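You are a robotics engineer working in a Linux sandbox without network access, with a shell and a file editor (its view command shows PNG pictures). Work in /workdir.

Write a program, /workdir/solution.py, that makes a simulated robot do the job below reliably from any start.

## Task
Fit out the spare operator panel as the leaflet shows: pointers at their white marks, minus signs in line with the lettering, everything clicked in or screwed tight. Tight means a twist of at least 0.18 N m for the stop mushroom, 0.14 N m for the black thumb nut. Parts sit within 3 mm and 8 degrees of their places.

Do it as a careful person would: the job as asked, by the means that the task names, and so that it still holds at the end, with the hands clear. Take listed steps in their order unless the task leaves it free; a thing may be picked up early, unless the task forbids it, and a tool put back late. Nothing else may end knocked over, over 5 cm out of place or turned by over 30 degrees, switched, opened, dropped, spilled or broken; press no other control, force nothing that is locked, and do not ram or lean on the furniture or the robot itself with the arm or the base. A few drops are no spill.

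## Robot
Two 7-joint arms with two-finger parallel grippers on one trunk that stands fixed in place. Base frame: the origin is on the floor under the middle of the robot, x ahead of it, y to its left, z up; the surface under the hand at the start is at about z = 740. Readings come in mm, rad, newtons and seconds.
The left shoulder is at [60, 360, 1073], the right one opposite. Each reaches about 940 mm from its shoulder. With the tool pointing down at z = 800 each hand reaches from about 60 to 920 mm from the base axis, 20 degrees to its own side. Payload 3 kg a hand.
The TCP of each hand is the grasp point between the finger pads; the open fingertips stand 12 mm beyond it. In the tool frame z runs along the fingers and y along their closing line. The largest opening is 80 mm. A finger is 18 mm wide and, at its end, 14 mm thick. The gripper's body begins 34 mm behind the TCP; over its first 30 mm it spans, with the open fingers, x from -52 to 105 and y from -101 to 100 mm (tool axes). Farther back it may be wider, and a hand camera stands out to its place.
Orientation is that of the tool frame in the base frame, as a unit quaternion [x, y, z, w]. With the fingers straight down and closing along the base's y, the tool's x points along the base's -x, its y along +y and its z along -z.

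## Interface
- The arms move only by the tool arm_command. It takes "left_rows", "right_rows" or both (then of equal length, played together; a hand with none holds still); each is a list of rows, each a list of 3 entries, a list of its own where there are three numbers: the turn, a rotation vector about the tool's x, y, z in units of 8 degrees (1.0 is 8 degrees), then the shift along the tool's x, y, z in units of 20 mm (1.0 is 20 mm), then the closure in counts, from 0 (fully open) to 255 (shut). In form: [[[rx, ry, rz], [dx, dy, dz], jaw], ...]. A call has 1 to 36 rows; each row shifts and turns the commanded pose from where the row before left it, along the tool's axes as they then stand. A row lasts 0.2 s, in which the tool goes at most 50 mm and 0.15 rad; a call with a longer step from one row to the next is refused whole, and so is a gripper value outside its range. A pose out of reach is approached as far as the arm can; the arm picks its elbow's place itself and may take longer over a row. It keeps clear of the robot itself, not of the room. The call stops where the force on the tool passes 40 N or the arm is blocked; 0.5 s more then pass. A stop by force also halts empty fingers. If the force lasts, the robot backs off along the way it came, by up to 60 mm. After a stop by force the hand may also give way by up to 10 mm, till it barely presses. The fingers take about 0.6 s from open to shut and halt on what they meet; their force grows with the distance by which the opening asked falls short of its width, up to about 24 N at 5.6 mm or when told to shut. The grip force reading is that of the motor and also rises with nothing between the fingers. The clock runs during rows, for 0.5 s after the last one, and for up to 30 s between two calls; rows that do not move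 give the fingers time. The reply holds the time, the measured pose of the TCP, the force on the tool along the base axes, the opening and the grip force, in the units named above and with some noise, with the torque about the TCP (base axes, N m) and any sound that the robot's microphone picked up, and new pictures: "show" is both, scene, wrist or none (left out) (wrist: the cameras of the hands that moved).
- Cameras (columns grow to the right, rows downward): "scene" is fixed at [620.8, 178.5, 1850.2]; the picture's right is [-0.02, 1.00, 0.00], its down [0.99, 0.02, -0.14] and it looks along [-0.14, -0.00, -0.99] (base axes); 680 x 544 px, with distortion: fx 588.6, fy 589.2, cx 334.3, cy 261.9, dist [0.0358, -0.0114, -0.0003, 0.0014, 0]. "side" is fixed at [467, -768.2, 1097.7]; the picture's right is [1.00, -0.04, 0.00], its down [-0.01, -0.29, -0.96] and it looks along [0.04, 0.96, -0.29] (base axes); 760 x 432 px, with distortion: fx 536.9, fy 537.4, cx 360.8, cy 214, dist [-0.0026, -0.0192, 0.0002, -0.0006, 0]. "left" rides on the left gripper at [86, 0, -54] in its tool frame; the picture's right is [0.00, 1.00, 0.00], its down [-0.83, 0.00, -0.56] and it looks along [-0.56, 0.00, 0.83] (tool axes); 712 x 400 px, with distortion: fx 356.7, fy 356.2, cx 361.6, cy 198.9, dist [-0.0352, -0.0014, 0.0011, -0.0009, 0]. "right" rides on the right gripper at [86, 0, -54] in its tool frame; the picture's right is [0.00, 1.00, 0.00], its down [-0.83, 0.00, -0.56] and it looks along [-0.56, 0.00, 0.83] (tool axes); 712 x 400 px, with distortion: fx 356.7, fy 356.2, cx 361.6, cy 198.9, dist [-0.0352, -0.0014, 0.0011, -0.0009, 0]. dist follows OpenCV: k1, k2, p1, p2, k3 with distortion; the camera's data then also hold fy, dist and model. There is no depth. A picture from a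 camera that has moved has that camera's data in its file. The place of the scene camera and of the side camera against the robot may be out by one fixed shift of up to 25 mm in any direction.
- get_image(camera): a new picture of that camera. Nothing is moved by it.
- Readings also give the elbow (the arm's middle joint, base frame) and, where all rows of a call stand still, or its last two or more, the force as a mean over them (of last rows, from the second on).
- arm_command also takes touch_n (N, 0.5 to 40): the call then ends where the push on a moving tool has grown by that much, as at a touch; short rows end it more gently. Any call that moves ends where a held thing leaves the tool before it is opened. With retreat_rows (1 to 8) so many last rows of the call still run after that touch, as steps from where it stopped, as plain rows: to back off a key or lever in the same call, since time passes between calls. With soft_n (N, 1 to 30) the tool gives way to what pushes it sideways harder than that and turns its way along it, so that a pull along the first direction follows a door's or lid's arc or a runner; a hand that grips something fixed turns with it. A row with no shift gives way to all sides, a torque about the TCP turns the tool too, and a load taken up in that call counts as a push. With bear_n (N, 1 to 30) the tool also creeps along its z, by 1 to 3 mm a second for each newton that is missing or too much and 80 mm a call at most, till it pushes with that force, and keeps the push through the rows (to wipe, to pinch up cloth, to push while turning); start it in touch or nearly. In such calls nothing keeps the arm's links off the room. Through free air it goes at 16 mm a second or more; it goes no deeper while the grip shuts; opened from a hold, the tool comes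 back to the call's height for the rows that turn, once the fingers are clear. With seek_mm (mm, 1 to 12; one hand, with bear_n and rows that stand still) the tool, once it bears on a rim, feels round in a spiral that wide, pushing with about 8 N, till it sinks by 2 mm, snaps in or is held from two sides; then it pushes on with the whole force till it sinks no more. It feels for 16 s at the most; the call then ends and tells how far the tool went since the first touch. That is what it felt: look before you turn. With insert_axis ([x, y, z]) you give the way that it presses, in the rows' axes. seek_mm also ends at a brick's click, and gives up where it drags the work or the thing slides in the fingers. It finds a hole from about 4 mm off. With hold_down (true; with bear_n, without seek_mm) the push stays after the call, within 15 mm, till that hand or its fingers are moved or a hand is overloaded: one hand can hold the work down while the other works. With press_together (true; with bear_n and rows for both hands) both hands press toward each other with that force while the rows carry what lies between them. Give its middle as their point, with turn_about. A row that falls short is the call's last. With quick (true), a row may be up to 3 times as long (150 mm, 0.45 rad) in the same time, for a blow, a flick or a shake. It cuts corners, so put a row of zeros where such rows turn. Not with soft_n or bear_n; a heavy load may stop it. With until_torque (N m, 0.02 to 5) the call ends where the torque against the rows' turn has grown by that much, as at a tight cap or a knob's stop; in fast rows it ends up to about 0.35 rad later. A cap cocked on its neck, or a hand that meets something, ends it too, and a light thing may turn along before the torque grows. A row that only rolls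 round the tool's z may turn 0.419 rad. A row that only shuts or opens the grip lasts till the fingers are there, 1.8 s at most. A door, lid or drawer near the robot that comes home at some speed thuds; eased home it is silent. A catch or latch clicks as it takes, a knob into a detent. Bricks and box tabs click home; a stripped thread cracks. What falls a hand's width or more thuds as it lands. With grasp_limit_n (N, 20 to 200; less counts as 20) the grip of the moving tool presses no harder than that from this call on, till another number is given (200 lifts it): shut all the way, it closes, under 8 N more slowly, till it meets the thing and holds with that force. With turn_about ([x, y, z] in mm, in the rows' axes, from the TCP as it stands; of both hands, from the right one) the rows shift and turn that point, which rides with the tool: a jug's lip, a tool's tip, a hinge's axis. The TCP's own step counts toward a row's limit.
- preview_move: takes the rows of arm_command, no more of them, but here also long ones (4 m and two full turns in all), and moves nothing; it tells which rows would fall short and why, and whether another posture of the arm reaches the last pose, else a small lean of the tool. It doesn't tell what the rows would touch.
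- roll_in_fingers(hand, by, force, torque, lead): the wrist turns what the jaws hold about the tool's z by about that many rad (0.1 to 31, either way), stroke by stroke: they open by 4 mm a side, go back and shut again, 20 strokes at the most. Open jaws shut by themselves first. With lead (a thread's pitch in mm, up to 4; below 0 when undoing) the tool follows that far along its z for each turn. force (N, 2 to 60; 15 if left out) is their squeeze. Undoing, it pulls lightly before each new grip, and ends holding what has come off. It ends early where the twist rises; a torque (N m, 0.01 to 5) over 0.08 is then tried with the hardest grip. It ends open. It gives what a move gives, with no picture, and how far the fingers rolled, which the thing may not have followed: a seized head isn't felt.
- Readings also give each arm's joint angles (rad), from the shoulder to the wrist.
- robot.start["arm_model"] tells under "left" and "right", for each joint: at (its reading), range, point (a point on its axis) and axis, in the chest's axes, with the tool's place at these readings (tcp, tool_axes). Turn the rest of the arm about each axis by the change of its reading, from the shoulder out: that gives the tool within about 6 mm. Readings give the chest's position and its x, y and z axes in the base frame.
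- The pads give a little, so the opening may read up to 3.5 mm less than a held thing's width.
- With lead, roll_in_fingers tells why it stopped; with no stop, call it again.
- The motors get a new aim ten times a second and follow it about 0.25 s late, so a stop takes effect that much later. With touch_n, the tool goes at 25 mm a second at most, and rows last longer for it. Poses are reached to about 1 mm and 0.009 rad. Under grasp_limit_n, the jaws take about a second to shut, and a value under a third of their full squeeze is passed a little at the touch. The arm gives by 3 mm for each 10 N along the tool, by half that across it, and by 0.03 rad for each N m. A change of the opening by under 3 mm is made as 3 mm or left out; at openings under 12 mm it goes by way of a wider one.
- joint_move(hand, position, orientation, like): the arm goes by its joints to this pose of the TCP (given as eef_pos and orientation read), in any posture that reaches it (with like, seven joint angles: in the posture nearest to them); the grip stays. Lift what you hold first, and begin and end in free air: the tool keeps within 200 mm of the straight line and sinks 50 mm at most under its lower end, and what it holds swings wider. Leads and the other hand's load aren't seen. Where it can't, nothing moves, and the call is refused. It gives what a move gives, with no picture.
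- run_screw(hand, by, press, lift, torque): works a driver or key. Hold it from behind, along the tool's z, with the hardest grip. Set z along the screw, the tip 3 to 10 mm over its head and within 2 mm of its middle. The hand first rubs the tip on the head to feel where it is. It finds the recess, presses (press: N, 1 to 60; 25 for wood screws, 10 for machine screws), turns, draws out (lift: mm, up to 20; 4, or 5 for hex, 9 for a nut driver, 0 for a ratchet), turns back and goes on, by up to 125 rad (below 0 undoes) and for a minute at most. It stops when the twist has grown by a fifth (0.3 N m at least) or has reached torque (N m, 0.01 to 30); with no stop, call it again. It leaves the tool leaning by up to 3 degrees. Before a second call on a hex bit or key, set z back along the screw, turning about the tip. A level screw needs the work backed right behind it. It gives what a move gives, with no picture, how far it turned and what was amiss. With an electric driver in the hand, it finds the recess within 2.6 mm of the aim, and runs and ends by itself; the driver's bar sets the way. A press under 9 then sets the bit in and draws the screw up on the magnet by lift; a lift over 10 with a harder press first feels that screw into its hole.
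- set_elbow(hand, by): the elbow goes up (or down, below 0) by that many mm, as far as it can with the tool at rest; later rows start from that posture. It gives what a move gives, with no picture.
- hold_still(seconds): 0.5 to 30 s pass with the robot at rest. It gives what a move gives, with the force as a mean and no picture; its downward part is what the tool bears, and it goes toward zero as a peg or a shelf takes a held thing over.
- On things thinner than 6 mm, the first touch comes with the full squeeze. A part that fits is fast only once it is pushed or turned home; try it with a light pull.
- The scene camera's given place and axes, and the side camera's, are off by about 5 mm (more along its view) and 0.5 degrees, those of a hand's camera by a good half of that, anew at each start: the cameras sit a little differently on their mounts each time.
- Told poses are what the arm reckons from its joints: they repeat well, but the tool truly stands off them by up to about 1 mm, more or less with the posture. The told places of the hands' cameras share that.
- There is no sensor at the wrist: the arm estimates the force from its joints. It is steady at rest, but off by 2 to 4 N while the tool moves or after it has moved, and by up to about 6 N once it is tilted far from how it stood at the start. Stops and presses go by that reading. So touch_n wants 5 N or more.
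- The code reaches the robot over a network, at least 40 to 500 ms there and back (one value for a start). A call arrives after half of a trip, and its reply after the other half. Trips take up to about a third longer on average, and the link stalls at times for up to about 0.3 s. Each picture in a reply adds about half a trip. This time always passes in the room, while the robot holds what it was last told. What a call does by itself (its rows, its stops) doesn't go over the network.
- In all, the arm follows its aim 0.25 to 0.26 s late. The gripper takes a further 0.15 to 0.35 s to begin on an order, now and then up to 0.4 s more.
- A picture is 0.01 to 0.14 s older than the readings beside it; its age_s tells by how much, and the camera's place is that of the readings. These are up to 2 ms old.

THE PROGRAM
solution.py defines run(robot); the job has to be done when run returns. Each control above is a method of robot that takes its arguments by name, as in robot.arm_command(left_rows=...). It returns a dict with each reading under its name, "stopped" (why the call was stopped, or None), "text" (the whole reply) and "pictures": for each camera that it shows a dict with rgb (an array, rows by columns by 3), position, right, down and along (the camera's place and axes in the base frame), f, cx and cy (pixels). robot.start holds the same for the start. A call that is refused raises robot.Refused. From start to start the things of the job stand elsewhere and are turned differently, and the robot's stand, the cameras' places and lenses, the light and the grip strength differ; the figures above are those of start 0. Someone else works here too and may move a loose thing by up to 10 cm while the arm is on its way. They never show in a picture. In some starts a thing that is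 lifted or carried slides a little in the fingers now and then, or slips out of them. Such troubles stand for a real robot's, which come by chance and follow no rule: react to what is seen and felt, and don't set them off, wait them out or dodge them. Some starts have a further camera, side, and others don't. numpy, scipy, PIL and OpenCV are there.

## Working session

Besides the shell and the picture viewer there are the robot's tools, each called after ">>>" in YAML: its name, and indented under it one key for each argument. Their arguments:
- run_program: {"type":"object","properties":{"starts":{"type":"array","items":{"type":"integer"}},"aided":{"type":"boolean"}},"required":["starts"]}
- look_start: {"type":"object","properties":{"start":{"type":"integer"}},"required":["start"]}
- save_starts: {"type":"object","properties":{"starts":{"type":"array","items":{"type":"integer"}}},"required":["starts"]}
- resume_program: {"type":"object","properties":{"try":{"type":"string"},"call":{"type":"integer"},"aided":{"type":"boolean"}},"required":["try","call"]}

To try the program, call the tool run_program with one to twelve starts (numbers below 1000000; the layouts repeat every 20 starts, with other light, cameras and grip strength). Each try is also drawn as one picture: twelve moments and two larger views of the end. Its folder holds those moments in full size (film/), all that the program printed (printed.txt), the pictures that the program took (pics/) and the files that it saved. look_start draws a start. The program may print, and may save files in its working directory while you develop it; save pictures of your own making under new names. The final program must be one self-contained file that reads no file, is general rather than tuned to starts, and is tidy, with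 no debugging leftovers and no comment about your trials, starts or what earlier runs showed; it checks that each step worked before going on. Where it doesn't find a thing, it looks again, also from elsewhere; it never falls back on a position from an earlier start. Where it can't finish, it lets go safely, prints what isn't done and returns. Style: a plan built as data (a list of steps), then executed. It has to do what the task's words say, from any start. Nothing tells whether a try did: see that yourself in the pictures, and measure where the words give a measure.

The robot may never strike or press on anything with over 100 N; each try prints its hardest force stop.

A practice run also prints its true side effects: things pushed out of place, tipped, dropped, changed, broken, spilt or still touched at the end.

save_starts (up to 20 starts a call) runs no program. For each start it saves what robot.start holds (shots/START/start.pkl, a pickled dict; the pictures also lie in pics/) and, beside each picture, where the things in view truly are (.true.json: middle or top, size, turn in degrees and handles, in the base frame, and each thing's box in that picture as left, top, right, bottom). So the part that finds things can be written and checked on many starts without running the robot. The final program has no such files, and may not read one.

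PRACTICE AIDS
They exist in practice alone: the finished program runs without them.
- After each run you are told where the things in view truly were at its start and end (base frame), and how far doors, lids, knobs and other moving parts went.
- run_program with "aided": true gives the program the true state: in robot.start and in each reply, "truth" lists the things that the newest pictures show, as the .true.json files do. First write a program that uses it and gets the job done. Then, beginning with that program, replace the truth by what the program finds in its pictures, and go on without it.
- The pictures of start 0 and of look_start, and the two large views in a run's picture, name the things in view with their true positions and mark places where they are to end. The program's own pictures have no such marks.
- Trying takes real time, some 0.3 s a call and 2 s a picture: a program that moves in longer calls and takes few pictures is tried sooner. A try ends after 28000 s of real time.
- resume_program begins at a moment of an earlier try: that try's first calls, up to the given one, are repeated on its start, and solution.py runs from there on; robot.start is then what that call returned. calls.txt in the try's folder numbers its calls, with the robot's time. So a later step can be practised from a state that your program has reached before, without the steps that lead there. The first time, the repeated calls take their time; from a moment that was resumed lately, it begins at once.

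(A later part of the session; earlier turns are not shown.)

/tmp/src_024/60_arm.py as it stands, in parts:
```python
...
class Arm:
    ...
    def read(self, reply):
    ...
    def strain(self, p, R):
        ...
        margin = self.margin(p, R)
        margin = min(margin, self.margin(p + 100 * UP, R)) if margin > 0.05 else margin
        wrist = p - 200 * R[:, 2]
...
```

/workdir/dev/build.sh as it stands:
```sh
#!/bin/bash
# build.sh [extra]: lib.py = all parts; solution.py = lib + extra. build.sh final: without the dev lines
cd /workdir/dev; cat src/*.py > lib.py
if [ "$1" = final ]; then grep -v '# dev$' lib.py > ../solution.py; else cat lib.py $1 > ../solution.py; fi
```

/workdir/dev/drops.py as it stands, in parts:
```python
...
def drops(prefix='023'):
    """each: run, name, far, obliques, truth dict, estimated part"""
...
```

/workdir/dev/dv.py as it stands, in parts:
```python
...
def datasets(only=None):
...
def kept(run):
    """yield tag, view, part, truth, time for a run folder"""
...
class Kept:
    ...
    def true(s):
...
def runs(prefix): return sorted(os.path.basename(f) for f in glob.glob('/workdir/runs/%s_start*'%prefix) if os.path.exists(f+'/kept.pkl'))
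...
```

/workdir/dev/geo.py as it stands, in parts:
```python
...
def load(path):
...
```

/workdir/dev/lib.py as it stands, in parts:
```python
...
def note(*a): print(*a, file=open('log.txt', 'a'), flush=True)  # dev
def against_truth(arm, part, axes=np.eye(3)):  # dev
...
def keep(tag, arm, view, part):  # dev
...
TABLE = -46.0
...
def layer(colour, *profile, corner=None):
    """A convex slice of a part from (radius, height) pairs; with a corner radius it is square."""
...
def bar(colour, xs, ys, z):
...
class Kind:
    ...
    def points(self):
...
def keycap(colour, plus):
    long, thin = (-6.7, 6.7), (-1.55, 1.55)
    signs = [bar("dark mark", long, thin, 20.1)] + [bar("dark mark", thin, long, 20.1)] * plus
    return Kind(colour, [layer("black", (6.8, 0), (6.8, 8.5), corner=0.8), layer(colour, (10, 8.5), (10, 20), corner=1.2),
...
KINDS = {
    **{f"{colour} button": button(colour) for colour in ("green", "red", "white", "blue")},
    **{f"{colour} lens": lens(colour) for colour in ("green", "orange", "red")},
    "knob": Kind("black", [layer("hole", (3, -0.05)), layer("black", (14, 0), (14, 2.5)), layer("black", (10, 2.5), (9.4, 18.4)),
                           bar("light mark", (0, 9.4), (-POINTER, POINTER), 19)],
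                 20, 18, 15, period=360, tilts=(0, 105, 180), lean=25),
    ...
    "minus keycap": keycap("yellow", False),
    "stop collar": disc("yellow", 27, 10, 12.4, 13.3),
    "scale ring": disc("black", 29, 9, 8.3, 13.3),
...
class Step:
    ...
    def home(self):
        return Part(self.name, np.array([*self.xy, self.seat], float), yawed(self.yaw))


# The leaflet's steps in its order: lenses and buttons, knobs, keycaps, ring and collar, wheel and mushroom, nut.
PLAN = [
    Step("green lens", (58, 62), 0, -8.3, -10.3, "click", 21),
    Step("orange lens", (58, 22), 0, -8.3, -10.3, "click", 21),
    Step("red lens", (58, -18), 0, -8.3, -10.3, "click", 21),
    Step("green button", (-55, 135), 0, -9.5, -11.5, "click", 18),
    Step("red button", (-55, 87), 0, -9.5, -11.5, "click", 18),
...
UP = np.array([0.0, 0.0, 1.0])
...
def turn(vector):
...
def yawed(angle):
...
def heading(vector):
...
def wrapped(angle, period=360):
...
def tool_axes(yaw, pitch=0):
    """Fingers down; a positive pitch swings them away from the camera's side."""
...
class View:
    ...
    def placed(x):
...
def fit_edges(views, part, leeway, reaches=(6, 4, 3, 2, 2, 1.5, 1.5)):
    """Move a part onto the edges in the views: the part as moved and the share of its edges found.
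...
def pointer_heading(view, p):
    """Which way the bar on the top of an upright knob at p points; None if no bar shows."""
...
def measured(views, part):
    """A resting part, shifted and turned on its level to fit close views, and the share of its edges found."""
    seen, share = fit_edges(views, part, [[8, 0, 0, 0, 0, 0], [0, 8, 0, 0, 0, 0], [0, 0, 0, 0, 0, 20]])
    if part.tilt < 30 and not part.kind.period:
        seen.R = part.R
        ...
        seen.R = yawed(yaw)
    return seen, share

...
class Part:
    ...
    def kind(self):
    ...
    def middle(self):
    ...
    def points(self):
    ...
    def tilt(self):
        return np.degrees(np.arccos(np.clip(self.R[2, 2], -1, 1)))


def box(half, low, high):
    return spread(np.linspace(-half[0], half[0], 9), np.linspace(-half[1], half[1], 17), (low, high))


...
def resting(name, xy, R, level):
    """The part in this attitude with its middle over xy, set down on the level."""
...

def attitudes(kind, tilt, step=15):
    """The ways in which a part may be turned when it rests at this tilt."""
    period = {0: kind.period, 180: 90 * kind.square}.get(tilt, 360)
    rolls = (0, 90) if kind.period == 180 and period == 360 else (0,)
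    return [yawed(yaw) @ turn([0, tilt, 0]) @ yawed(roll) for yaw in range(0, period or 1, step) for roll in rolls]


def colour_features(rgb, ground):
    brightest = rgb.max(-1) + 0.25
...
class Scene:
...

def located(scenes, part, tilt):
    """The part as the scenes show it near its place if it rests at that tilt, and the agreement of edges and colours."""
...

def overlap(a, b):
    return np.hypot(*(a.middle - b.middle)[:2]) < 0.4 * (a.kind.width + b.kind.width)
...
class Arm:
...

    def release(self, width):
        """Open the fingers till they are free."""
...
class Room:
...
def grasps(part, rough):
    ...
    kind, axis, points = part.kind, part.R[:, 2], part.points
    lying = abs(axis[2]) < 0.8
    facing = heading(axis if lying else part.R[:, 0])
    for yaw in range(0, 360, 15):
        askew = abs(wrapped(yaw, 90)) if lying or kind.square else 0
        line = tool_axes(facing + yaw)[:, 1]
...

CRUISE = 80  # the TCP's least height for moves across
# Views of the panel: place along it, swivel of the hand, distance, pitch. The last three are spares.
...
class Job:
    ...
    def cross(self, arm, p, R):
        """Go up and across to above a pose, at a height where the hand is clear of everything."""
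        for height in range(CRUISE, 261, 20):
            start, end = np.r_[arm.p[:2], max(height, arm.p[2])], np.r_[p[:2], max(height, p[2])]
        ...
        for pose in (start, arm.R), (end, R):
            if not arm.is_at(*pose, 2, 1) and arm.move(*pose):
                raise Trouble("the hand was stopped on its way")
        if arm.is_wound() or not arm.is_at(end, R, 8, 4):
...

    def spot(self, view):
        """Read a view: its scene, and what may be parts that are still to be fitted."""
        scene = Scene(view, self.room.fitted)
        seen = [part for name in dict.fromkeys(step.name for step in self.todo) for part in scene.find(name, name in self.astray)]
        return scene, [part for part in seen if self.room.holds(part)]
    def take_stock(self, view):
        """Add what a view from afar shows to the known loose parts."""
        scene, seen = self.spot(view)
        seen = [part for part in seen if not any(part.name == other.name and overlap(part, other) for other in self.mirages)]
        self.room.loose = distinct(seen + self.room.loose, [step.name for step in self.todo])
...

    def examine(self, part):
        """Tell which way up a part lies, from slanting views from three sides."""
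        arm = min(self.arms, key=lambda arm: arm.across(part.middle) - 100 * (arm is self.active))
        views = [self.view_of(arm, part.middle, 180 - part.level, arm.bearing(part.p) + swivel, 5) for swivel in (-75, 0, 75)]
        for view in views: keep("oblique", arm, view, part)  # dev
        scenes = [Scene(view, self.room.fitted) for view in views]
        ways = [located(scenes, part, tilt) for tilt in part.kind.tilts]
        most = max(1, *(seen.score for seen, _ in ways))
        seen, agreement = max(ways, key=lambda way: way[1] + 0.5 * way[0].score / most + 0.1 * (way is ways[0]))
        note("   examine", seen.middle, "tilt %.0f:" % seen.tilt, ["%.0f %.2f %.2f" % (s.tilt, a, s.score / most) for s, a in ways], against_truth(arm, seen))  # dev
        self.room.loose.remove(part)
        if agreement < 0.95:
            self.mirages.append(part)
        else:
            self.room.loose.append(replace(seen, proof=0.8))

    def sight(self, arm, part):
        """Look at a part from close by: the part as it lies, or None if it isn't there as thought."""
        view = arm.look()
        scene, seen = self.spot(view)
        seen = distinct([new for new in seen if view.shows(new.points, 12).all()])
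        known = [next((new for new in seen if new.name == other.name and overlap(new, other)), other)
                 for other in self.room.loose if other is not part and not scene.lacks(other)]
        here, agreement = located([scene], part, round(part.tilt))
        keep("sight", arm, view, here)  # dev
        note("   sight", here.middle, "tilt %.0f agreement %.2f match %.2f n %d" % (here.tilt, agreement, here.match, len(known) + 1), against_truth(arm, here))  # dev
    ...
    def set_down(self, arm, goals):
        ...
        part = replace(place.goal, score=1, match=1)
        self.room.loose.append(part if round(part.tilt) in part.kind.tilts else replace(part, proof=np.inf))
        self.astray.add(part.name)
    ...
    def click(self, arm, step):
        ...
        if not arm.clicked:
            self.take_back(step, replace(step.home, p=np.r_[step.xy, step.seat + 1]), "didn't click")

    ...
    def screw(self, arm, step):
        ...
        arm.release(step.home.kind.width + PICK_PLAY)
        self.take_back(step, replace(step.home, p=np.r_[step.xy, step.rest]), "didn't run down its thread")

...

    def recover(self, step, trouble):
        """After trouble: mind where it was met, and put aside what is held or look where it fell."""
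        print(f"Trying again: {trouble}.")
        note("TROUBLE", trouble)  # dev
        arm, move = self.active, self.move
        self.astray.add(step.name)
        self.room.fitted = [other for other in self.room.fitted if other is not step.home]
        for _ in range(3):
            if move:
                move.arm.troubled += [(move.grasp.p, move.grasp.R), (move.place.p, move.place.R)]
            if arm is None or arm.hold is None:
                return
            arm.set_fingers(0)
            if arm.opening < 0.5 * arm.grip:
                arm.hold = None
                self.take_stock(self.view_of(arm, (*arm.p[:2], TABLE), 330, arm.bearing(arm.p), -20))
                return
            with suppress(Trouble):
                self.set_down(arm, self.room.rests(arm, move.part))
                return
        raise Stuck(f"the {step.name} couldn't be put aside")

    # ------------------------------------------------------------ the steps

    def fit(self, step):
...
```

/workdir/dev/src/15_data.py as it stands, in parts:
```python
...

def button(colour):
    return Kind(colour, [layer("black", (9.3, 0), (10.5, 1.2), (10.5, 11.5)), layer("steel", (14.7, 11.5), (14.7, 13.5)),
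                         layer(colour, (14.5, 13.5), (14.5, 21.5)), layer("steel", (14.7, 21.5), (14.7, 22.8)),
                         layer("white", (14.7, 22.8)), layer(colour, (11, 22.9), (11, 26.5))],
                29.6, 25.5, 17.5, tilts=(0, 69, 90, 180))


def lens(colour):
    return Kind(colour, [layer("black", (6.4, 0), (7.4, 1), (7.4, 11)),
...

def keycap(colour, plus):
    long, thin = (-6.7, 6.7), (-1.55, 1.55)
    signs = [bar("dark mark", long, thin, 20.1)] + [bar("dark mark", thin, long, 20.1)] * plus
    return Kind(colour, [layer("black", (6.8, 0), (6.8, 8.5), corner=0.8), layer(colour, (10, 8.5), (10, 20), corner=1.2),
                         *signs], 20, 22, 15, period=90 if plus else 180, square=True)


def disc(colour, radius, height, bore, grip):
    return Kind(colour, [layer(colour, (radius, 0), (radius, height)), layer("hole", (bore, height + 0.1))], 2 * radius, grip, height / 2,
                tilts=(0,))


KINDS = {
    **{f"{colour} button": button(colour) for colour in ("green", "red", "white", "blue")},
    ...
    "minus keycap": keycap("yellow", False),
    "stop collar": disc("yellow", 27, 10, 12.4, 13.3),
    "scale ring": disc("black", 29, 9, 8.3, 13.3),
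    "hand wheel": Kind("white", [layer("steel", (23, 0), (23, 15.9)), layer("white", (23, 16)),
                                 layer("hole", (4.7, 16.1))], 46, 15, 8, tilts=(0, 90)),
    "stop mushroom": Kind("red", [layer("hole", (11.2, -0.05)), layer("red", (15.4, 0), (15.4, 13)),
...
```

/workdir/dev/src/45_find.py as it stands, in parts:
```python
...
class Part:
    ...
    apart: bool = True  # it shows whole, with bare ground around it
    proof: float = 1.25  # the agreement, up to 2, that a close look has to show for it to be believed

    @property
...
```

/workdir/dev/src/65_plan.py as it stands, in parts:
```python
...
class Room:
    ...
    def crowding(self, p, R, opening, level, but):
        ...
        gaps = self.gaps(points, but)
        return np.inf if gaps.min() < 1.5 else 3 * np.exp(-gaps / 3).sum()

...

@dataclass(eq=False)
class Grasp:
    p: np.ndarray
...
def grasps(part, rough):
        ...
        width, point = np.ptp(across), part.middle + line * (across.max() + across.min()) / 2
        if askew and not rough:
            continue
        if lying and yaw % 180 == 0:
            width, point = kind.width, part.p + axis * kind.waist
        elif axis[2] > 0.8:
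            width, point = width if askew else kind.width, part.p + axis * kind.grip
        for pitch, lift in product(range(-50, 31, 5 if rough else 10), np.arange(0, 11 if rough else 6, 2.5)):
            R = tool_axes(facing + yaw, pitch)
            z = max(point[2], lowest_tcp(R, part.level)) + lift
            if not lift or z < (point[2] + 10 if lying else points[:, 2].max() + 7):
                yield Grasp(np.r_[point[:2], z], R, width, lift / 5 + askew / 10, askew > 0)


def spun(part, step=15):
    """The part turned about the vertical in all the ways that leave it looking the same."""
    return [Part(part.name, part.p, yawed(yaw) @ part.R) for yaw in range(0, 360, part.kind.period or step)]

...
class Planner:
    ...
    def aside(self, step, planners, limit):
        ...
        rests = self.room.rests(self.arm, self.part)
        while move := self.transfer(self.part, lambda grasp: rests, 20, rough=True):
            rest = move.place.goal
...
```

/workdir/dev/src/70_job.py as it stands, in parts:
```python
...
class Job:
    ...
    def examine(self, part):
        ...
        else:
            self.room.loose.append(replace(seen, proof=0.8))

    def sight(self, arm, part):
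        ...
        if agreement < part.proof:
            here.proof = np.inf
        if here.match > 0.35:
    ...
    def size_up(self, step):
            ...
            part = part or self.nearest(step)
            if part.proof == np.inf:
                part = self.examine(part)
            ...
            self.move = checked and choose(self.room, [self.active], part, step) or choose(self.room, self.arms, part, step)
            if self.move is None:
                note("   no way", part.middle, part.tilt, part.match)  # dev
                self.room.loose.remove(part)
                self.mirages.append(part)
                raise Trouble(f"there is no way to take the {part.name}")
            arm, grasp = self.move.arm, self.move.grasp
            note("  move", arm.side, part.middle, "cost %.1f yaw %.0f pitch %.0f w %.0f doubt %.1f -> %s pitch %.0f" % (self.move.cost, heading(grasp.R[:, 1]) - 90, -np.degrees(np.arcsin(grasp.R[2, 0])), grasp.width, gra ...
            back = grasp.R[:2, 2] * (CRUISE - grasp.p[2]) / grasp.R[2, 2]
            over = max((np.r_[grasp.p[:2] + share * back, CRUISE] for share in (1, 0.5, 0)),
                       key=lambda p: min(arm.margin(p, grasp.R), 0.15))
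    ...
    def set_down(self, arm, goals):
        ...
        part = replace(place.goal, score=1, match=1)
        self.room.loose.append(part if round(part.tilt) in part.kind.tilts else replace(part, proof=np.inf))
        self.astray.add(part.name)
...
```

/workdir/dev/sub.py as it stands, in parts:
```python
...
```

```bash
cd /workdir/dev; cat > a.py <<'E'
import json,pickle,numpy as np
for k in (15,115,135,1015,50015,1,101,1001,17,777,19,999999):
    T=json.load(open('/workdir/shots/%d/pics/000_scene.true.json'%k))['things']; s=pickle.load(open('/workdir/shots/%d/start.pkl'%k,'rb'))
    print(k,[(t['name'][:5],t['centre'][:2]) for t in T[:3]],s['chest position'],s['left_eef_pos'])
E
python a.py; grep -h "calibrated left" ../runs/024*/log.txt | cut -c17-40 | tr '\n' ' '
```

```text
15 [('stop ', [787.0, 360.0]), ('scale', [863.0, -231.0]), ('hand ', [894.0, -92.0])] [-0.1, 0.2, 1073.0] [526.7, 181.0, 1062.5]
115 [('stop ', [787.0, 360.0]), ('scale', [863.0, -231.0]), ('hand ', [894.0, -92.0])] [0.1, -0.0, 1073.0] [491.7, 210.4, 1014.6]
135 [('stop ', [787.0, 360.0]), ('scale', [863.0, -231.0]), ('hand ', [894.0, -92.0])] [-0.1, -0.1, 1072.9] [503.9, 175.2, 1047.6]
1015 [('stop ', [787.0, 360.0]), ('scale', [863.0, -231.0]), ('hand ', [894.0, -92.0])] [-0.0, 0.1, 1073.0] [577.5, 276.6, 1090.1]
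50015 [('stop ', [787.0, 360.0]), ('scale', [863.0, -231.0]), ('hand ', [894.0, -92.0])] [-0.1, -0.0, 1073.0] [511.6, 167.8, 1087.5]
1 [('stop ', [677.0, 309.0]), ('scale', [779.0, -223.0]), ('hand ', [793.0, 4.0])] [0.1, -0.0, 1073.1] [587.4, 281.1, 1079.8]
101 [('stop ', [677.0, 309.0]), ('scale', [779.0, -223.0]), ('hand ', [793.0, 4.0])] [-0.1, 0.0, 1073.2] [570.6, 280.6, 1016.4]
1001 [('stop ', [677.0, 309.0]), ('scale', [779.0, -223.0]), ('hand ', [793.0, 4.0])] [-0.1, 0.0, 1072.9] [539.6, 271.4, 1046.4]
17 [('stop ', [766.0, -24.0]), ('scale', [804.0, -376.0]), ('hand ', [701.0, -274.0])] [-0.0, -0.1, 1072.8] [617.1, 173.3, 1097.0]
777 [('stop ', [766.0, -24.0]), ('scale', [804.0, -376.0]), ('hand ', [701.0, -274.0])] [0.1, -0.1, 1073.0] [618.7, 180.3, 1088.3]
19 [('stop ', [721.0, 195.0]), ('scale', [773.0, -225.0]), ('hand ', [679.0, -261.0])] [0.0, -0.1, 1073.0] [622.2, 271.1, 1061.3]
999999 [('stop ', [721.0, 195.0]), ('scale', [773.0, -225.0]), ('hand ', [679.0, -261.0])] [-0.0, 0.1, 1072.7] [505.3, 209.0, 1036.0]
[575.3 100.7 786. ] -0.2 [625.5  48.8 785.9] 0.07 [623.3  49.3 785.2] 0.08 [574.8 -51.  786.9] -0.0 [623.8 -50.  786.4] 0.04 [574.5  -0.3 784.5] -0.1 [576.   -0.1 785.7] 0.07 [575.  -99.9 787.8] 0.23 [624.3  -1.4 786.8] 0.08 [574.6 -50.3 786.1] 0.10 [626.  -51.  785.9] 0.03 [625.9  50.8 785.9] 0.02 
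```

```bash
cd /workdir/dev; export OMP_NUM_THREADS=1 OPENBLAS_NUM_THREADS=1; python - <<'E'
from sub import *
between('65_plan.py','        if askew and not rough:','def spun','''        if askew and not rough:
            continue
        if lying and yaw % 180 == 0:
            width, point = kind.width, part.p + axis * kind.waist
        elif axis[2] > 0.8:
            width, point = width if askew else kind.width, part.p + axis * kind.grip
        touched = [points[abs((points - point) @ line - side * width / 2) < 0.7, 2].max(initial=-99) for side in (1, -1)]
        highest = point[2] + 10 if lying and yaw % 180 == 0 and not kind.square else min(touched) + 8
        for pitch in range(-50, 31, 5 if rough else 10):
            R = tool_axes(facing + yaw, pitch)
            deepest = max(point[2], lowest_tcp(R, part.level))
            for lift in np.unique(np.clip(np.arange(0, 16 if rough else 6, 2.5), 0, max(highest - deepest, 0))):
                yield Grasp(np.r_[point[:2], deepest + lift], R, width, lift / 5 + askew / 10, askew > 0)


''')
s=open('src/60_arm.py').read().replace("if margin > 0.05 else","if margin > 0.03 else"); open('src/60_arm.py','w').write(s)
E
./build.sh; cat > a.py <<'E'
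from t_tip import *
arms,room,step=stage(15,'hand wheel'); part=next(p for p in room.loose if p.name=='hand wheel'); p0=part.p.copy()
for d in ([0,0,0],[2,0,0],[-2,0,0],[0,3,0],[10,0,0],[-10,0,0],[-20,0,0],[0,40,0],[30,0,0]):
    part.p=p0+d; t=time.time(); m=choose(room,arms,part,step)
    print(d,m and '%s c%.1f yaw %.0f pitch %.0f z %.1f seats %s'%(m.arm.side,m.cost,heading(m.grasp.R[:,1])-90,-np.degrees(np.arcsin(m.grasp.R[2,0])),m.grasp.p[2],m.seats),'%.0fs'%(time.time()-t))
print(case((12,'minus keycap',90,16)))
for n in ('red button','red lens','knob','minus keycap','stop mushroom','thumb nut','scale ring'):
    print(n,[(t,'%.1f'%max(g.p[2]-TABLE for g in grasps(resting(n,np.array([-200,0]),turn([0,t,0]),TABLE),True) if pitch_of(g.R)<1 and not g.askew)) for t in KINDS[n].tilts])
E
python a.py
```

```text
[0, 0, 0] right c8.3 yaw -165 pitch -30 z -24.3 seats True 3s
[2, 0, 0] right c17.4 yaw -180 pitch -35 z -22.0 seats False 10s
[-2, 0, 0] None 10s
[0, 3, 0] right c16.8 yaw -165 pitch -30 z -22.0 seats False 11s
[10, 0, 0] right c17.7 yaw -180 pitch -40 z -22.0 seats False 10s
[-10, 0, 0] None 10s
[-20, 0, 0] None 10s
[0, 40, 0] None 9s
[30, 0, 0] None 8s
12 minus keycap 90 at [48, -115, 10]: [r c14 -0>-0 T90] [l c6 -40>50 P0] [r c2 -0>-0 P0] t8
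red button [(0, '30.8'), (69, '25.8'), (90, '29.6'), (180, '23.0')]
red lens [(94, '21.2'), (0, '31.0'), (180, '25.0')]
knob [(0, '26.4'), (105, '20.2'), (180, '27.0')]
minus keycap [(0, '28.0'), (90, '27.9'), (180, '19.6')]
stop mushroom [(0, '31.6'), (74, '30.2'), (180, '21.0')]
thumb nut [(0, '23.0'), (90, '28.7'), (180, '18.9')]
scale ring [(0, '17.0')]
```

```bash
cd /workdir/dev; cat > a.py <<'E'
from dv import *
for d in datasets():
    o=d['C']['left'].origin; M=np.array([t.middle for t in d['truth']]); B=M+o
    r=np.sort(np.hypot(B[:,0]-60,abs(B[:,1])-360))[::-1]
    print(d['start']%20,o[:2].round(),'x rel %.0f..%.0f'%(M[:,0].min(),M[:,0].max()),'base x min %.0f'%B[:,0].min(),r[:4].round())
E
python a.py
```

```text
0 [575. 101.] x rel -262..222 base x min 313 [763. 745. 726. 678.]
1 [626.  -2.] x rel -184..168 base x min 442 [817. 749. 739. 733.]
2 [626.  49.] x rel -164..228 base x min 462 [801. 794. 741. 730.]
3 [624.  50.] x rel -244..134 base x min 380 [747. 715. 712. 643.]
4 [574. -50.] x rel -265..142 base x min 309 [711. 659. 644. 588.]
5 [574. -99.] x rel -201..181 base x min 373 [758. 735. 706. 680.]
6 [625. -50.] x rel -229..191 base x min 396 [791. 764. 759. 751.]
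7 [575.  51.] x rel -223..205 base x min 352 [732. 720. 709. 658.]
8 [576.   0.] x rel -233..195 base x min 343 [763. 712. 672. 663.]
9 [574.  -0.] x rel -184..176 base x min 390 [731. 722. 693. 691.]
10 [625.  -1.] x rel -183..162 base x min 442 [806. 766. 721. 718.]
11 [575.  -1.] x rel -184..175 base x min 391 [760. 726. 724. 697.]
12 [ 575. -101.] x rel -185..210 base x min 390 [741. 725. 710. 705.]
13 [624.   1.] x rel -292..160 base x min 332 [780. 728. 724. 677.]
14 [574.  51.] x rel -185..229 base x min 389 [745. 730. 682. 668.]
15 [726.  49.] x rel -269..204 base x min 457 [876. 871. 870. 814.]
16 [576. -50.] x rel -291..220 base x min 285 [743. 721. 704. 683.]
17 [624. -50.] x rel -183..225 base x min 441 [801. 781. 774. 765.]
18 [623.  51.] x rel -210..168 base x min 413 [799. 732. 728. 672.]
19 [624.   1.] x rel -212..166 base x min 412 [794. 748. 734. 725.]
```

```bash
cd /workdir/dev; export OMP_NUM_THREADS=1 OPENBLAS_NUM_THREADS=1; python - <<'E'
from sub import *
between('65_plan.py','        highest = point[2]','def spun','''        top = point[2] + 2 if lying and yaw % 180 == 0 and not kind.square else min(touched)
        for pitch in range(-50, 31, 5 if rough else 10):
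            R = tool_axes(facing + yaw, pitch)
            deepest, highest = max(point[2], lowest_tcp(R, part.level)), lowest_tcp(R, top - 6)
            for lift in np.unique(np.clip(np.arange(0, 16 if rough else 6, 2.5), 0, max(highest - deepest, 0))):
                yield Grasp(np.r_[point[:2], deepest + lift], R, width, lift / 5 + askew / 10, askew > 0)


''')
sub('65_plan.py',"return np.inf if gaps.min() < 1.5 else 3 * np.exp(-gaps / 3).sum()","return np.inf if gaps.min() < 0 else 3 * np.exp(-gaps / 3).sum() + 8 * max(1.5 - gaps.min(), 0)")
sub('65_plan.py',"lambda grasp: rests, 20, rough","lambda grasp: rests, 25, rough")
between('70_job.py','            if self.move is None:','            arm, grasp = self.move.arm','''            if self.move is None:
                note("   no way", part.middle, part.tilt, part.match)  # dev
                if part.proof == EXAMINED:
                    self.room.loose.remove(part)
                    self.mirages.append(part)
                    raise Trouble(f"there is no way to take the {part.name}")
                part.proof = DOUBTFUL
                continue
''')
sub('45_find.py','''    proof: float = 1.25  # the agreement, up to 2, that a close look has to show for it to be believed
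''','''    proof: float = EXPECTED
''')
sub('45_find.py','''@dataclass(eq=False)
class Part:''','''# The agreement, up to 2, that a close look has to show for a part to be believed to lie as thought.
EXAMINED, EXPECTED, DOUBTFUL = 0.8, 1.25, np.inf


@dataclass(eq=False)
class Part:''')
for f in ('45_find.py','70_job.py'):
    s=open('src/'+f).read().replace('proof=np.inf','proof=DOUBTFUL').replace('proof == np.inf','proof == DOUBTFUL').replace('proof = np.inf','proof = DOUBTFUL').replace('proof=0.8','proof=EXAMINED'); open('src/'+f,'w').write(s)
E
./build.sh; cat > a.py <<'E'
from t_tip import *
arms,room,step=stage(15,'hand wheel'); part=next(p for p in room.loose if p.name=='hand wheel'); p0=part.p.copy()
def f(d):
    part.p=p0+d; t=time.time(); m=choose(room,arms,part,step)
    return d,m and '%s c%.1f yaw %.0f pitch %.0f z %.1f seats %s'%(m.arm.side,m.cost,heading(m.grasp.R[:,1])-90,-np.degrees(np.arcsin(m.grasp.R[2,0])),m.grasp.p[2],m.seats),'%.0fs'%(time.time()-t)
for r in Pool(2).map(f,([0,0,0],[2,0,0],[-2,0,0],[-5,0,0],[10,0,0],[-10,0,0],[-20,0,0],[-30,0,0],[0,40,0],[30,0,0])): print(*r)
E
python a.py
```

```text
[0, 0, 0] right c8.3 yaw -165 pitch -30 z -24.3 seats True 3s
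[2, 0, 0] right c17.1 yaw -180 pitch -35 z -19.2 seats False 11s
[-2, 0, 0] right c13.5 yaw -165 pitch -30 z -24.3 seats True 10s
[-5, 0, 0] right c16.6 yaw -180 pitch -30 z -19.3 seats False 11s
[10, 0, 0] right c17.2 yaw -180 pitch -40 z -19.2 seats False 10s
[-10, 0, 0] right c21.0 yaw -150 pitch -25 z -19.5 seats False 10s
[-20, 0, 0] right c27.7 yaw -165 pitch -20 z -19.8 seats False 10s
[-30, 0, 0] right c27.8 yaw -165 pitch -20 z -19.8 seats False 9s
[0, 40, 0] None 9s
[30, 0, 0] None 8s
```

```bash
cd /workdir/dev; export OMP_NUM_THREADS=1 OPENBLAS_NUM_THREADS=1; python - <<'E'
from sub import *
between('45_find.py','def attitudes(','def colour_features','''def attitudes(kind, tilt, step=15):
    """The ways in which a part may be turned at this tilt."""
    period = {0: kind.period, 180: 90 * kind.square}.get(round(tilt), 360)
    rolls = (0, 90) if kind.period == 180 and 45 < tilt < 135 else (0,)
    return [yawed(yaw) @ turn([0, tilt, 0]) @ yawed(roll) for yaw in range(0, period or 1, step) for roll in rolls]


''')
between('45_find.py','def located(','def overlap','''def judged(scenes, part):
    tries = [scene.placed(part, 1) for scene in scenes]
    return replace(part, score=np.mean([each.score for each in tries]), match=np.mean([each.match for each in tries]))


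def located(scenes, part):
    """The part as the scenes show it near its place, at its height and tilt, and the agreement of edges and colours."""
    def tried(R):
        tries = [scene.placed(Part(part.name, part.middle - R[:, 2] * part.kind.height / 2, R), 12) for scene in scenes]
        p = np.average([each.p for each in tries], 0, [max(each.score, 1) for each in tries])
        return judged(scenes, replace(part, p=p, R=R))

    ways = attitudes(part.kind, part.tilt, 10) if part.settled else [part.R]
    best, share = measured([scene.view for scene in scenes], max(map(tried, ways), key=lambda guess: guess.score))
    best = judged(scenes, best)
    return best, share + best.match


def propped(scenes, part):
    """Likewise for a part that may lie higher or lean on something."""
    fits = [fit_edges([scene.view for scene in scenes], replace(part, p=part.p + lift * UP),
                      np.diag([8, 8, 8, 20, 20, 20]), (14, 12, 10, 8, 6, 4, 3, 2, 2, 1.5)) for lift in (0, 7, 14)]
    best, share = max(fits, key=lambda fit: fit[1])
    best = judged(scenes, best)
    return best, share + best.match


''')
sub('45_find.py','''        return np.degrees(np.arccos(np.clip(self.R[2, 2], -1, 1)))
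''','''        return np.degrees(np.arccos(np.clip(self.R[2, 2], -1, 1)))

    @property
    def settled(self):
        return round(self.tilt) in self.kind.tilts
''')
between('40_shapes.py','    if part.tilt < 30 and not part.kind.period','    return seen, share','''    if part.tilt < 1 and not part.kind.period:
        seen.R = part.R
    elif part.tilt < 1 and part.name == "knob" and (yaw := pointer_heading(views[0], seen.p)) is not None:
        seen.R = yawed(yaw)
''')
sub('65_plan.py','''    lying = abs(axis[2]) < 0.8
    facing = heading(axis if lying else part.R[:, 0])
''','''    tilted, lying = abs(axis[2]) < 0.996, abs(axis[2]) < 0.8
    facing = heading(axis if tilted else part.R[:, 0])
''')
sub('65_plan.py',"if lying or kind.square else 0","if lying or kind.square else abs(wrapped(yaw, 180)) * tilted")
sub('65_plan.py',"width if askew else kind.width, part.p + axis * kind.grip","width if kind.square else kind.width, part.p + axis * kind.grip")
between('70_job.py','    def examine(','    def sight(','''    def examine(self, part):
        """Tell which way up a part lies, and on what, from slanting views from three sides."""
        arm = min(self.arms, key=lambda arm: arm.across(part.middle) - 100 * (arm is self.active))
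        views = [self.view_of(arm, part.middle, 180 - part.level, arm.bearing(part.p) + swivel, 5) for swivel in (-75, 0, 75)]
        for view in views: keep("oblique", arm, view, part)  # dev
        scenes = [Scene(view, self.room.fitted, part.middle[:2]) for view in views]
        guesses = [resting(part.name, part.middle[:2], turn([0, tilt, 0]), part.level) for tilt in part.kind.tilts]
        guesses += [step.loosely for step in self.todo if step.name == part.name and overlap(part, step.home)]
        ways = [located(scenes, guess) for guess in guesses]
        most = max(1, *(seen.score for seen, _ in ways))
        ways.sort(key=lambda way: -way[1] - 0.5 * way[0].score / most)
        ways += [propped(scenes, seen) for seen, _ in ways[:3] if ways[0][1] < 1.5]  # dev
        note("   examine", ["%.0f z%.0f %.2f %.2f" % (s.tilt, s.middle[2], a, s.score / most) for s, a in ways], ways[0][0].middle, against_truth(arm, ways[0][0]))  # dev
        ways = ways[:len(guesses)]  # dev
        seen, agreement = ways[0]
        if agreement < 1.5:
            leaning, better = max((propped(scenes, seen) for seen, _ in ways[:3]), key=lambda way: way[1])
            seen, agreement = (leaning, better) if better > agreement + 0.2 else ways[0]
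        self.room.loose.remove(part)
        if agreement < 1.1:
            self.mirages.append(part)
        else:
            self.room.loose.append(replace(seen, proof=EXAMINED))

''')
sub('70_job.py',"located([scene], part, round(part.tilt))","located([scene], part)")
sub('70_job.py','''        scene, seen = self.spot(view)
        seen = distinct([new''','''        scene, seen = self.spot(view, part.middle[:2])
        seen = distinct([new''')
sub('70_job.py','''    def spot(self, view):''','''    def spot(self, view, heed=None):''')
sub('70_job.py','''        scene = Scene(view, self.room.fitted)
        seen = [part for name''','''        scene = Scene(view, self.room.fitted, heed)
        seen = [part for name''')
sub('70_job.py',"part if round(part.tilt) in part.kind.tilts else","part if part.settled else")
sub('15_data.py','''yawed(self.yaw))
''','''yawed(self.yaw))

    @property
    def loosely(self):
        """The part in its place, but not pushed or screwed home."""
        return replace(self.home, p=np.array([*self.xy, self.rest], float))
''')
sub('70_job.py',"replace(step.home, p=np.r_[step.xy, step.rest]), ","step.loosely, ")
sub('70_job.py',"replace(step.home, p=np.r_[step.xy, step.seat + 1]), ","step.loosely, ")
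between('70_job.py','    def recover(','    # ------------------------------------------------------------ the steps','''    def recover(self, step, trouble):
        """After trouble: mind where it was met, and put the part aside if it is held, else look for it anew."""
        print(f"Trying again: {trouble}.")
        note("TROUBLE", trouble)  # dev
        arm, move, self.move = self.active, self.move, None
        self.astray.add(step.name)
        self.room.fitted = [other for other in self.room.fitted if other is not step.home]
        if move is None:
            return
        move.arm.troubled += [(move.grasp.p, move.grasp.R), (move.place.p, move.place.R)]
        taken = move.part not in self.room.loose
        for attempt in range(4):
            if arm.hold is None or not arm.holds_on():
                break
            if attempt == 3:
                raise Stuck(f"the {step.name} couldn't be put aside")
            with suppress(Trouble):
                return self.set_down(arm, self.room.rests(arm, move.part))
        self.room.loose = [part for part in self.room.loose if part is not move.part]
        self.take_stock(self.view_of(arm, (*arm.p[:2], TABLE), 330, arm.bearing(arm.p), -20))
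        if taken:  # it may have dropped into its place
            self.room.loose.append(replace(step.loosely, score=1, match=1, proof=DOUBTFUL))

''')
sub('60_arm.py','''    def release(self''','''    def holds_on(self):
        """Shut the fingers once more, to tell whether the part is still between them."""
        self.set_fingers(0)
        if self.opening < 0.5 * self.grip:
            self.hold = None
        return self.hold is not None

    def release(self''')
sub('70_job.py','''            if not arm.is_at(*pose, 2, 1) and arm.move(*pose):
                raise Trouble("the hand was stopped on its way")''','''            if not arm.is_at(*pose, 2, 1) and (stop := arm.move(*pose)):
                raise Trouble("the part slipped out of the fingers" if "left the tool" in stop else "the hand was stopped on its way")''')
sub('70_job.py',"for height in range(CRUISE, 261, 20):","for height in range(CARRY if arm.hold else CRUISE, 261, 10):")
sub('70_job.py',"CRUISE = 80  # the TCP's least height for moves across","CRUISE, CARRY = 80, 50  # the TCP's least height for moves across, empty and with a part")
E
cat > x_sab.py <<'E'


class Clumsy(Arm):
    """Test arm: lets go of what it carries at a random row."""
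    fuse = None
    def play(self, rows, **options):
        if self.hold is None or self.fuse is None or options or len(rows) < 1 or not any(np.any(r[1]) for r in rows) or np.linalg.norm(rows[0][1]) < 0.6:
            return super().play(rows, **options)
        if self.fuse >= len(rows):
            self.fuse -= len(rows)
            return super().play(rows)
        k, self.fuse = self.fuse, None
        wide = int(255 * (1 - min(self.grip + 14, 80) / 80))
        rest = (rows[k:] + self.still(3))[:3]
        super().play(rows[:k] + [[r[0], r[1], wide] for r in rest] + [[[0, 0, 0], [0, 0, 0], wide]] * 3 + self.still(3))
        note("   SABOTAGE", self.hold.name, self.p)
        self.reply["stopped"] = "the held thing left the tool"
        return self.reply["stopped"]


class Test(Job):
    def take(self, move):
        super().take(move)
        if self.due and (move.seats or self.rng.random() < 0.3):
            self.due = False
            rows = 2 + np.linalg.norm((move.place.p - move.grasp.p)[:2]) / 45
            move.arm.fuse = int(rows * self.rng.uniform(0.3, 1.15))


def run(robot):
    job = Test(robot); job.rng = np.random.default_rng(int(robot.start["left_eef_pos"][0] * 10))
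    job.arms = [Clumsy(robot, side) for side in ("left", "right")]
    job.measure_panel()
    for scene in job.survey(SURVEY):
        job.room.map_back(scene)
    for step in PLAN:
        job.due = job.rng.random() < (0.3 if "lens" in step.name else 0.5 if step.means == "click" else 0.8)
        for arm in job.arms: arm.fuse = None
        try:
            job.see_to(step)
        except Stuck as reason:
            print("STUCK", reason); note("STUCK", reason)
            job.stand_down()
    job.due = False
    job.stand_down()
    print("Not done: " + ", ".join(step.name for step in job.todo) if job.todo else "The panel is fitted out.")
E
./build.sh x_sab.py; python -m pyflakes ../solution.py 2>/dev/null | head; cat > a.py <<'E'
from drops import *
import lib
lib.note=lambda *a: None; lib.keep=lambda *a: None
from multiprocessing import Pool
D=[d for d in drops() if d[3]]
class A: 
    truth=None
    def across(s,p): return 0
    def bearing(s,p): return 0
def one(i):
    run,name,k,ob,t=D[i]; job=Job.__new__(Job); job.arms=[A()]; job.active=None; job.room=Room(); job.mirages=[]; V=[o.view for o in ob]
    job.view_of=lambda *a: V.pop(); log=[]; lib.note=lambda *a: log.append(a); part=ob[0].part; job.room.loose=[part]; job.examine(part)
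    r=job.room.loose[0] if job.room.loose else None
    ok=r and t and min(abs(r.tilt-t['tilt']),abs(180-r.tilt-t['tilt']) if 'wheel' in name else 99)<5 and np.linalg.norm(r.middle-t['at'])<3
    a=float(log[0][1][0].split()[2])
    return None if ok and a>1.4 else '%s true %s -> %s %s'%(name,t and t['tilt'],r and '%.0f'%r.tilt,log[0][1])
for r in Pool(2).map(one,range(len(D))):
    if r: print(r)
E
time python a.py
```

```text
stop mushroom true None -> 180 ['180 z-32 1.66 0.79', '0 z-32 1.25 1.00', '74 z-27 1.15 0.93']
hand wheel true 0 -> 0 ['0 z-38 1.29 1.00', '90 z-23 0.68 0.32', '3 z-39 1.41 1.03', '93 z-23 0.61 0.27']
red lens true 172 -> 180 ['180 z-32 1.34 1.00', '0 z-32 1.01 0.76', '94 z-35 0.68 0.96', '173 z-32 1.54 1.01', '7 z-34 1.21 0.83', '64 z-34 0.91 0.87']
thumb nut true None -> 0 ['0 z-38 1.81 1.00', '180 z-38 1.25 0.95', '90 z-34 1.18 0.88']
stop mushroom true None -> 180 ['180 z-32 1.68 0.78', '0 z-32 1.26 1.00', '74 z-27 1.29 0.92']
hand wheel true 0 -> 0 ['0 z-38 1.28 1.00', '90 z-23 0.80 0.31', '2 z-39 1.43 1.03', '95 z-23 0.69 0.24']
minus keycap true 180 -> 180 ['180 z-36 1.34 1.00', '90 z-36 0.83 0.58', '0 z-36 0.67 0.55', '176 z-34 1.39 0.98', '95 z-35 0.98 0.61', '12 z-41 1.14 0.85']
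minus keycap true 180 -> 180 ['180 z-36 1.26 1.00', '90 z-36 0.72 0.52', '0 z-36 0.58 0.42', '173 z-35 1.32 0.99', '97 z-26 0.30 -0.08', '9 z-38 0.85 0.57']
plus keycap true None -> 65 ['90 z-36 1.04 1.00', '180 z-36 0.62 0.38', '0 z-36 0.59 0.29', '65 z-36 1.59 1.22', '177 z-37 0.69 0.36', '10 z-33 0.67 0.44']
thumb nut true None -> 0 ['0 z-38 1.90 1.00', '180 z-38 1.24 0.97', '90 z-34 1.22 0.87']
stop mushroom true None -> 180 ['180 z-32 1.77 0.78', '74 z-27 1.40 0.92', '0 z-32 1.28 1.00']
hand wheel true 0 -> 0 ['0 z-38 1.31 1.00', '90 z-23 0.74 0.32', '3 z-39 1.38 1.04', '89 z-22 0.68 0.31']
thumb nut true None -> 0 ['0 z-38 1.92 1.00', '180 z-38 1.38 0.96', '90 z-34 1.29 0.88']
stop mushroom true None -> 74 ['74 z-27 1.81 1.00', '0 z-32 1.14 0.98', '180 z-32 1.16 0.67']
hand wheel true 180 -> 0 ['0 z-38 1.34 1.00', '90 z-23 0.68 0.32', '3 z-39 1.45 1.03', '90 z-22 0.59 0.30']
knob true None -> None ['105 z-34 1.10 0.94', '180 z-36 1.00 1.00', '0 z-36 0.83 0.64', '105 z-29 1.23 0.92', '169 z-34 1.09 0.98', '10 z-27 1.15 0.58']
stop mushroom true None -> 180 ['180 z-32 1.77 0.79', '74 z-27 1.35 0.92', '0 z-32 1.28 1.00']
hand wheel true 0 -> 0 ['0 z-38 1.34 1.00', '90 z-23 0.74 0.31', '1 z-39 1.41 1.03', '89 z-21 0.69 0.30']
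white button true None -> 180 ['180 z-33 1.66 1.00', '90 z-31 0.63 0.57', '69 z-32 0.50 0.39', '0 z-33 0.52 0.24']
plus keycap true None -> None ['180 z-36 1.08 0.65', '0 z-36 0.94 0.60', '90 z-36 0.51 1.00', '179 z-31 1.13 0.65', '3 z-39 1.14 0.61', '108 z-32 0.74 0.87']
plus keycap true None -> 0 ['0 z-36 1.46 1.00', '90 z-36 1.04 0.67', '180 z-36 0.65 0.41', '3 z-36 1.47 1.01', '90 z-36 1.04 0.67', '171 z-28 0.84 0.49']
stop mushroom true None -> 0 ['0 z-32 1.93 1.00', '74 z-27 1.27 0.88', '180 z-32 1.12 0.65']
hand wheel true 0 -> 0 ['0 z-38 1.36 1.00', '90 z-23 0.59 0.30', '3 z-39 1.55 1.04', '88 z-22 0.78 0.30']
minus keycap true 180 -> 180 ['180 z-36 1.38 1.00', '90 z-36 0.73 0.51', '0 z-36 0.72 0.45', '174 z-35 1.37 0.98', '104 z-35 0.92 0.61', '7 z-37 0.79 0.47']
thumb nut true None -> 0 ['0 z-38 1.92 1.00', '180 z-38 1.24 0.96', '90 z-34 1.28 0.87']
blue button true 69 -> 69 ['69 z-32 1.35 1.00', '90 z-31 0.87 0.62', '0 z-33 0.68 0.46', '180 z-33 0.31 0.06', '69 z-31 1.43 0.99', '70 z-31 1.38 0.99', '19 z-35 0.69 0.47']
real	1m9.314s
user	2m12.187s
sys	0m1.257s
```

```bash
cd /workdir/dev; export OMP_NUM_THREADS=1 OPENBLAS_NUM_THREADS=1; cat > a.py <<'E'
from drops import *
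from multiprocessing import Pool
D=[d for d in drops() if d[3]]
def sets(name):
    S=[]
    for run,n,k,ob,t in D:
        if n==name and t:
            tl=min(KINDS[n].tilts,key=lambda x:abs(x-t['tilt'])) if 'wheel' not in n else 0
            V=[o.view for o in ob]; S.append((V,located([Scene(v) for v in V],resting(n,t['at'][:2],turn([0,tl,0]),TABLE))[0]))
    for run in runs('024')[:5]:
        K=[k for k in kept(run) if k.part.name==name and k.tag in('sight','near')]
        S.append(([k.view for k in K[-2:]],K[-1].part))
    return S
def search(a):
    name,make,x=J[a]; S=sets(name)
    def f(x):
        KINDS[name]=replace(KINDS[name],shape=make(*x))
        return np.mean([fit_edges(V,resting(name,p.middle[:2],p.R,TABLE),[[8,0,0,0,0,0],[0,8,0,0,0,0],[0,0,0,0,0,20]],(3,2,1.5,1.5))[1] for V,p in S])
    b0=b=f(x)
    for s in (1,.5,.25):
        for i in range(len(x)):
            for d in (s,-s):
                while True:
                    y=list(x); y[i]+=d; v=f(y)
                    if v<=b+0.003: break
                    x,b=y,v
    return name,np.array(x),'%.3f -> %.3f'%(b0,b)
J=[('hand wheel',lambda r,h,b,r0:[layer("steel",(r0,0),(r,h-.1)),layer("white",(r,h)),layer("hole",(b,h+.1))],[23,16,4.7,23]),
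('scale ring',lambda r,h,b,r0:[layer("black",(r0,0),(r,h)),layer("hole",(b,h+.1))],[29,9,8.3,29]),
('stop collar',lambda r,h,b,r0:[layer("yellow",(r0,0),(r,h)),layer("hole",(b,h+.1))],[27,10,12.4,27]),
('minus keycap',lambda s,z,r,h,l,t:[layer("black",(s,0),(s,z),corner=.8),layer("yellow",(r,z),(r,h),corner=1.2),bar("dark mark",(-l,l),(-t,t),h+.1)],[6.8,8.5,10,20,6.7,1.55]),
('blue button',lambda s,z0,z1,z2,z3,r,c,h:[layer("black",(s-1.2,0),(s,1.2),(s,z0)),layer("steel",(r,z0),(r,z1)),layer("blue",(r-.2,z1),(r-.2,z2)),layer("steel",(r,z2),(r,z3)),layer("white",(r,z3)),layer("blue",(c,z3+.1),(c,h))],[10.5,11.5,13.5,21.5,22.8,14.7,11,26.5])]
for r in Pool(2).map(search,range(len(J)),1): print(*r)
E
time python a.py
```

```text
hand wheel [21.75 16.5   5.2  22.5 ] 0.451 -> 0.678
scale ring [28.    9.25  9.3  28.5 ] 0.605 -> 0.817
stop collar [27.    9.25 11.4  26.5 ] 0.528 -> 0.851
minus keycap [ 6.55  8.    9.75 19.5   6.7   1.55] 0.676 -> 0.815
blue button [10.5  12.   13.5  23.   22.8  14.95 11.25 26.5 ] 0.660 -> 0.805
real	0m29.319s
user	0m55.739s
sys	0m0.491s
```

```bash
cd /workdir/dev; export OMP_NUM_THREADS=1 OPENBLAS_NUM_THREADS=1; python - <<'E'
from sub import *
between('15_data.py','def button(','def lens(','''def button(colour):
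    return Kind(colour, [layer("black", (9.3, 0), (10.5, 1.2), (10.5, 12)), layer("steel", (14.9, 12), (14.9, 13.5)),
                         layer(colour, (14.7, 13.5), (14.7, 22.2)), layer("steel", (14.9, 22.2), (14.9, 22.8)),
                         layer("white", (14.9, 22.8)), layer(colour, (11.2, 22.9), (11.2, 26.5))],
                29.6, 25.5, 17.5, tilts=(0, 69, 90, 180))


''')
between('15_data.py','def keycap(','KINDS = {','''def keycap(colour, plus):
    long, thin = (-6.7, 6.7), (-1.55, 1.55)
    signs = [bar("dark mark", long, thin, 19.7)] + [bar("dark mark", thin, long, 19.7)] * plus
    body = [layer("black", (6.6, 0), (6.6, 8.1), corner=0.8), layer(colour, (9.8, 8.1), (9.8, 19.6), corner=1.2)]
    return Kind(colour, body + signs, 20, 22, 15, period=90 if plus else 180, square=True, tilts=(0, 68, 90, 180))


def disc(colour, radius, height, bore):
    return Kind(colour, [layer(colour, (radius, 0), (radius, height)), layer("hole", (bore, height + 0.1))],
                2 * radius + 0.5, 13.3, height / 2, tilts=(0,))


''')
sub('15_data.py','disc("yellow", 27, 10, 12.4, 13.3)','disc("yellow", 26.8, 9.4, 11.6)')
sub('15_data.py','disc("black", 29, 9, 8.3, 13.3)','disc("black", 28.4, 9.2, 9.2)')
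sub('15_data.py','''[layer("steel", (23, 0), (23, 15.9)), layer("white", (23, 16)),
                                 layer("hole", (4.7, 16.1))], 46, 15, 8''','''[layer("steel", (22.4, 0), (22, 16.2)), layer("white", (22, 16.3)),
                                 layer("hole", (5.1, 16.4))], 45.5, 15, 8''')
E
grep -h -A7 "STEP \(hand wheel\|stop collar\|scale\)" ../runs/024*/log.txt | grep grip | cut -d w -f2 | cut -c1-14 | sort | uniq -c | tr '\n' ' '; ./build.sh x_sab.py
cat > a.py <<'E'
from dv import *
for n,k in KINDS.items():
    G=[g for g in grasps(resting(n,np.array([-200,0]),np.eye(3),TABLE),True) if pitch_of(g.R)<1]
    print(n,sorted({round(g.p[2]-TABLE,1) for g in G}),sorted({round(g.width,1) for g in G}))
E
python a.py | tail -9; cat t_find.py | head -30
```

```text
      1  44.6 of 46.0        1  44.9 of 46.0        3  45.0 of 46.0        2  45.1 of 46.0        4  45.2 of 46.0        1  45.6 of 46.0        2  52.6 of 54.0        1  52.7 of 54.0        3  52.8 of 54.0        2  52.9 of 54.0        3  53.0 of 54.0        1  53.1 of 54.0        2  56.7 of 58.0        7  56.8 of 58.0        2  56.9 of 58.0        1  57.0 of 58.0  red lens [np.float64(25.0), np.float64(27.5), np.float64(30.0), np.float64(30.8)] [22]
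knob [np.float64(18.0), np.float64(20.5), np.float64(23.0), np.float64(25.5), np.float64(26.2)] [20]
plus keycap [np.float64(22.0), np.float64(24.5), np.float64(27.0), np.float64(27.4)] [np.float64(19.6), np.float64(23.5), np.float64(25.9), np.float64(26.7)]
minus keycap [np.float64(22.0), np.float64(24.5), np.float64(27.0), np.float64(27.4)] [np.float64(19.6), np.float64(23.5), np.float64(25.9), np.float64(26.7)]
stop collar [np.float64(13.8), np.float64(16.3), np.float64(17.2)] [54.1]
scale ring [np.float64(13.8), np.float64(16.3), np.float64(17.0)] [57.3]
hand wheel [np.float64(15.0)] [45.5]
stop mushroom [np.float64(27.0), np.float64(29.6), np.float64(31.4)] [39.6]
thumb nut [np.float64(16.5), np.float64(19.0), np.float64(21.5), np.float64(22.8)] [25.5]
from dv import *
import collections
from multiprocessing import Pool
cv2.setNumThreads(1)
def one(k):
    d=next(datasets([k])); bad=[]; ok=[]; allf=[]; t0=time.time()
    for v in d['V']:
        F=Scene(v).find(KINDS); allf.append(F)
    for v,F in zip(d['V'],allf):
        for t in d['truth']:
            m=[f for f in F if np.hypot(*(f.middle-t.middle)[:2])<8]
            if m and m[0].name==t.name:
                f=m[0]; e=turn_of(f.R@t.R.T)[2]; ok.append((t.name,f.match,np.hypot(*(f.middle-t.middle)[:2]),abs(wrapped(e,t.kind.period or 360)) if t.kind.period or t.kind.lying else 0))
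            elif m: bad.append(crop(v,m[0],text='%d wrong\n%s\n%.2f'%(k,m[0].name,m[0].match)))
            elif v.shows(t.points,8).all() and not v.cover([box(PANEL_HALF,TABLE,0)])[tuple(v.project(t.middle).astype(int)[::-1])]:
                bad.append(crop(v,t,outline=False,text='%d miss\n%.2f'%(k,Scene(v).placed(t,4).match)))
        for f in F:
            if all(np.hypot(*(f.middle-t.middle)[:2])>=8 for t in d['truth']):
                n=sum(any(g.name==f.name and overlap(g,f) for g in G) for G in allf)
                if f.name not in('stop mushroom','thumb nut','plus keycap') or (n<2 and f.match<0.6): bad.append(crop(v,f,text='%d extra\n%s\n%.2f'%(k,f.name,f.match)))
                else: ok.append((f.name,f.match,0,0))
    WANT=list(KINDS)+['knob','knob','plus keycap','minus keycap']; inv=[]
    for sel in ((0,1,4,5),range(8)):
        I=distinct([f for i in sel for f in allf[i]],WANT); inv=I
        miss=[t.name for t in d['truth'] if not any(f.name==t.name and np.hypot(*(f.middle-t.middle)[:2])<7 and (abs(wrapped(turn_of(f.R@t.R.T)[2],t.kind.period or 360))<25 or not(t.kind.period or t.kind.lying)) for f in I)]
        if miss or len(I)!=19: print(k,len(sel),len(I),miss)
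    pickle.dump([(f.name,f.p,f.R) for f in inv],open('inv%d.pkl'%k,'wb'))
    return bad,ok,time.time()-t0
if __name__=='__main__':
    R=Pool(2).map(one,list(map(int,sys.argv[1:])) or range(20))
```

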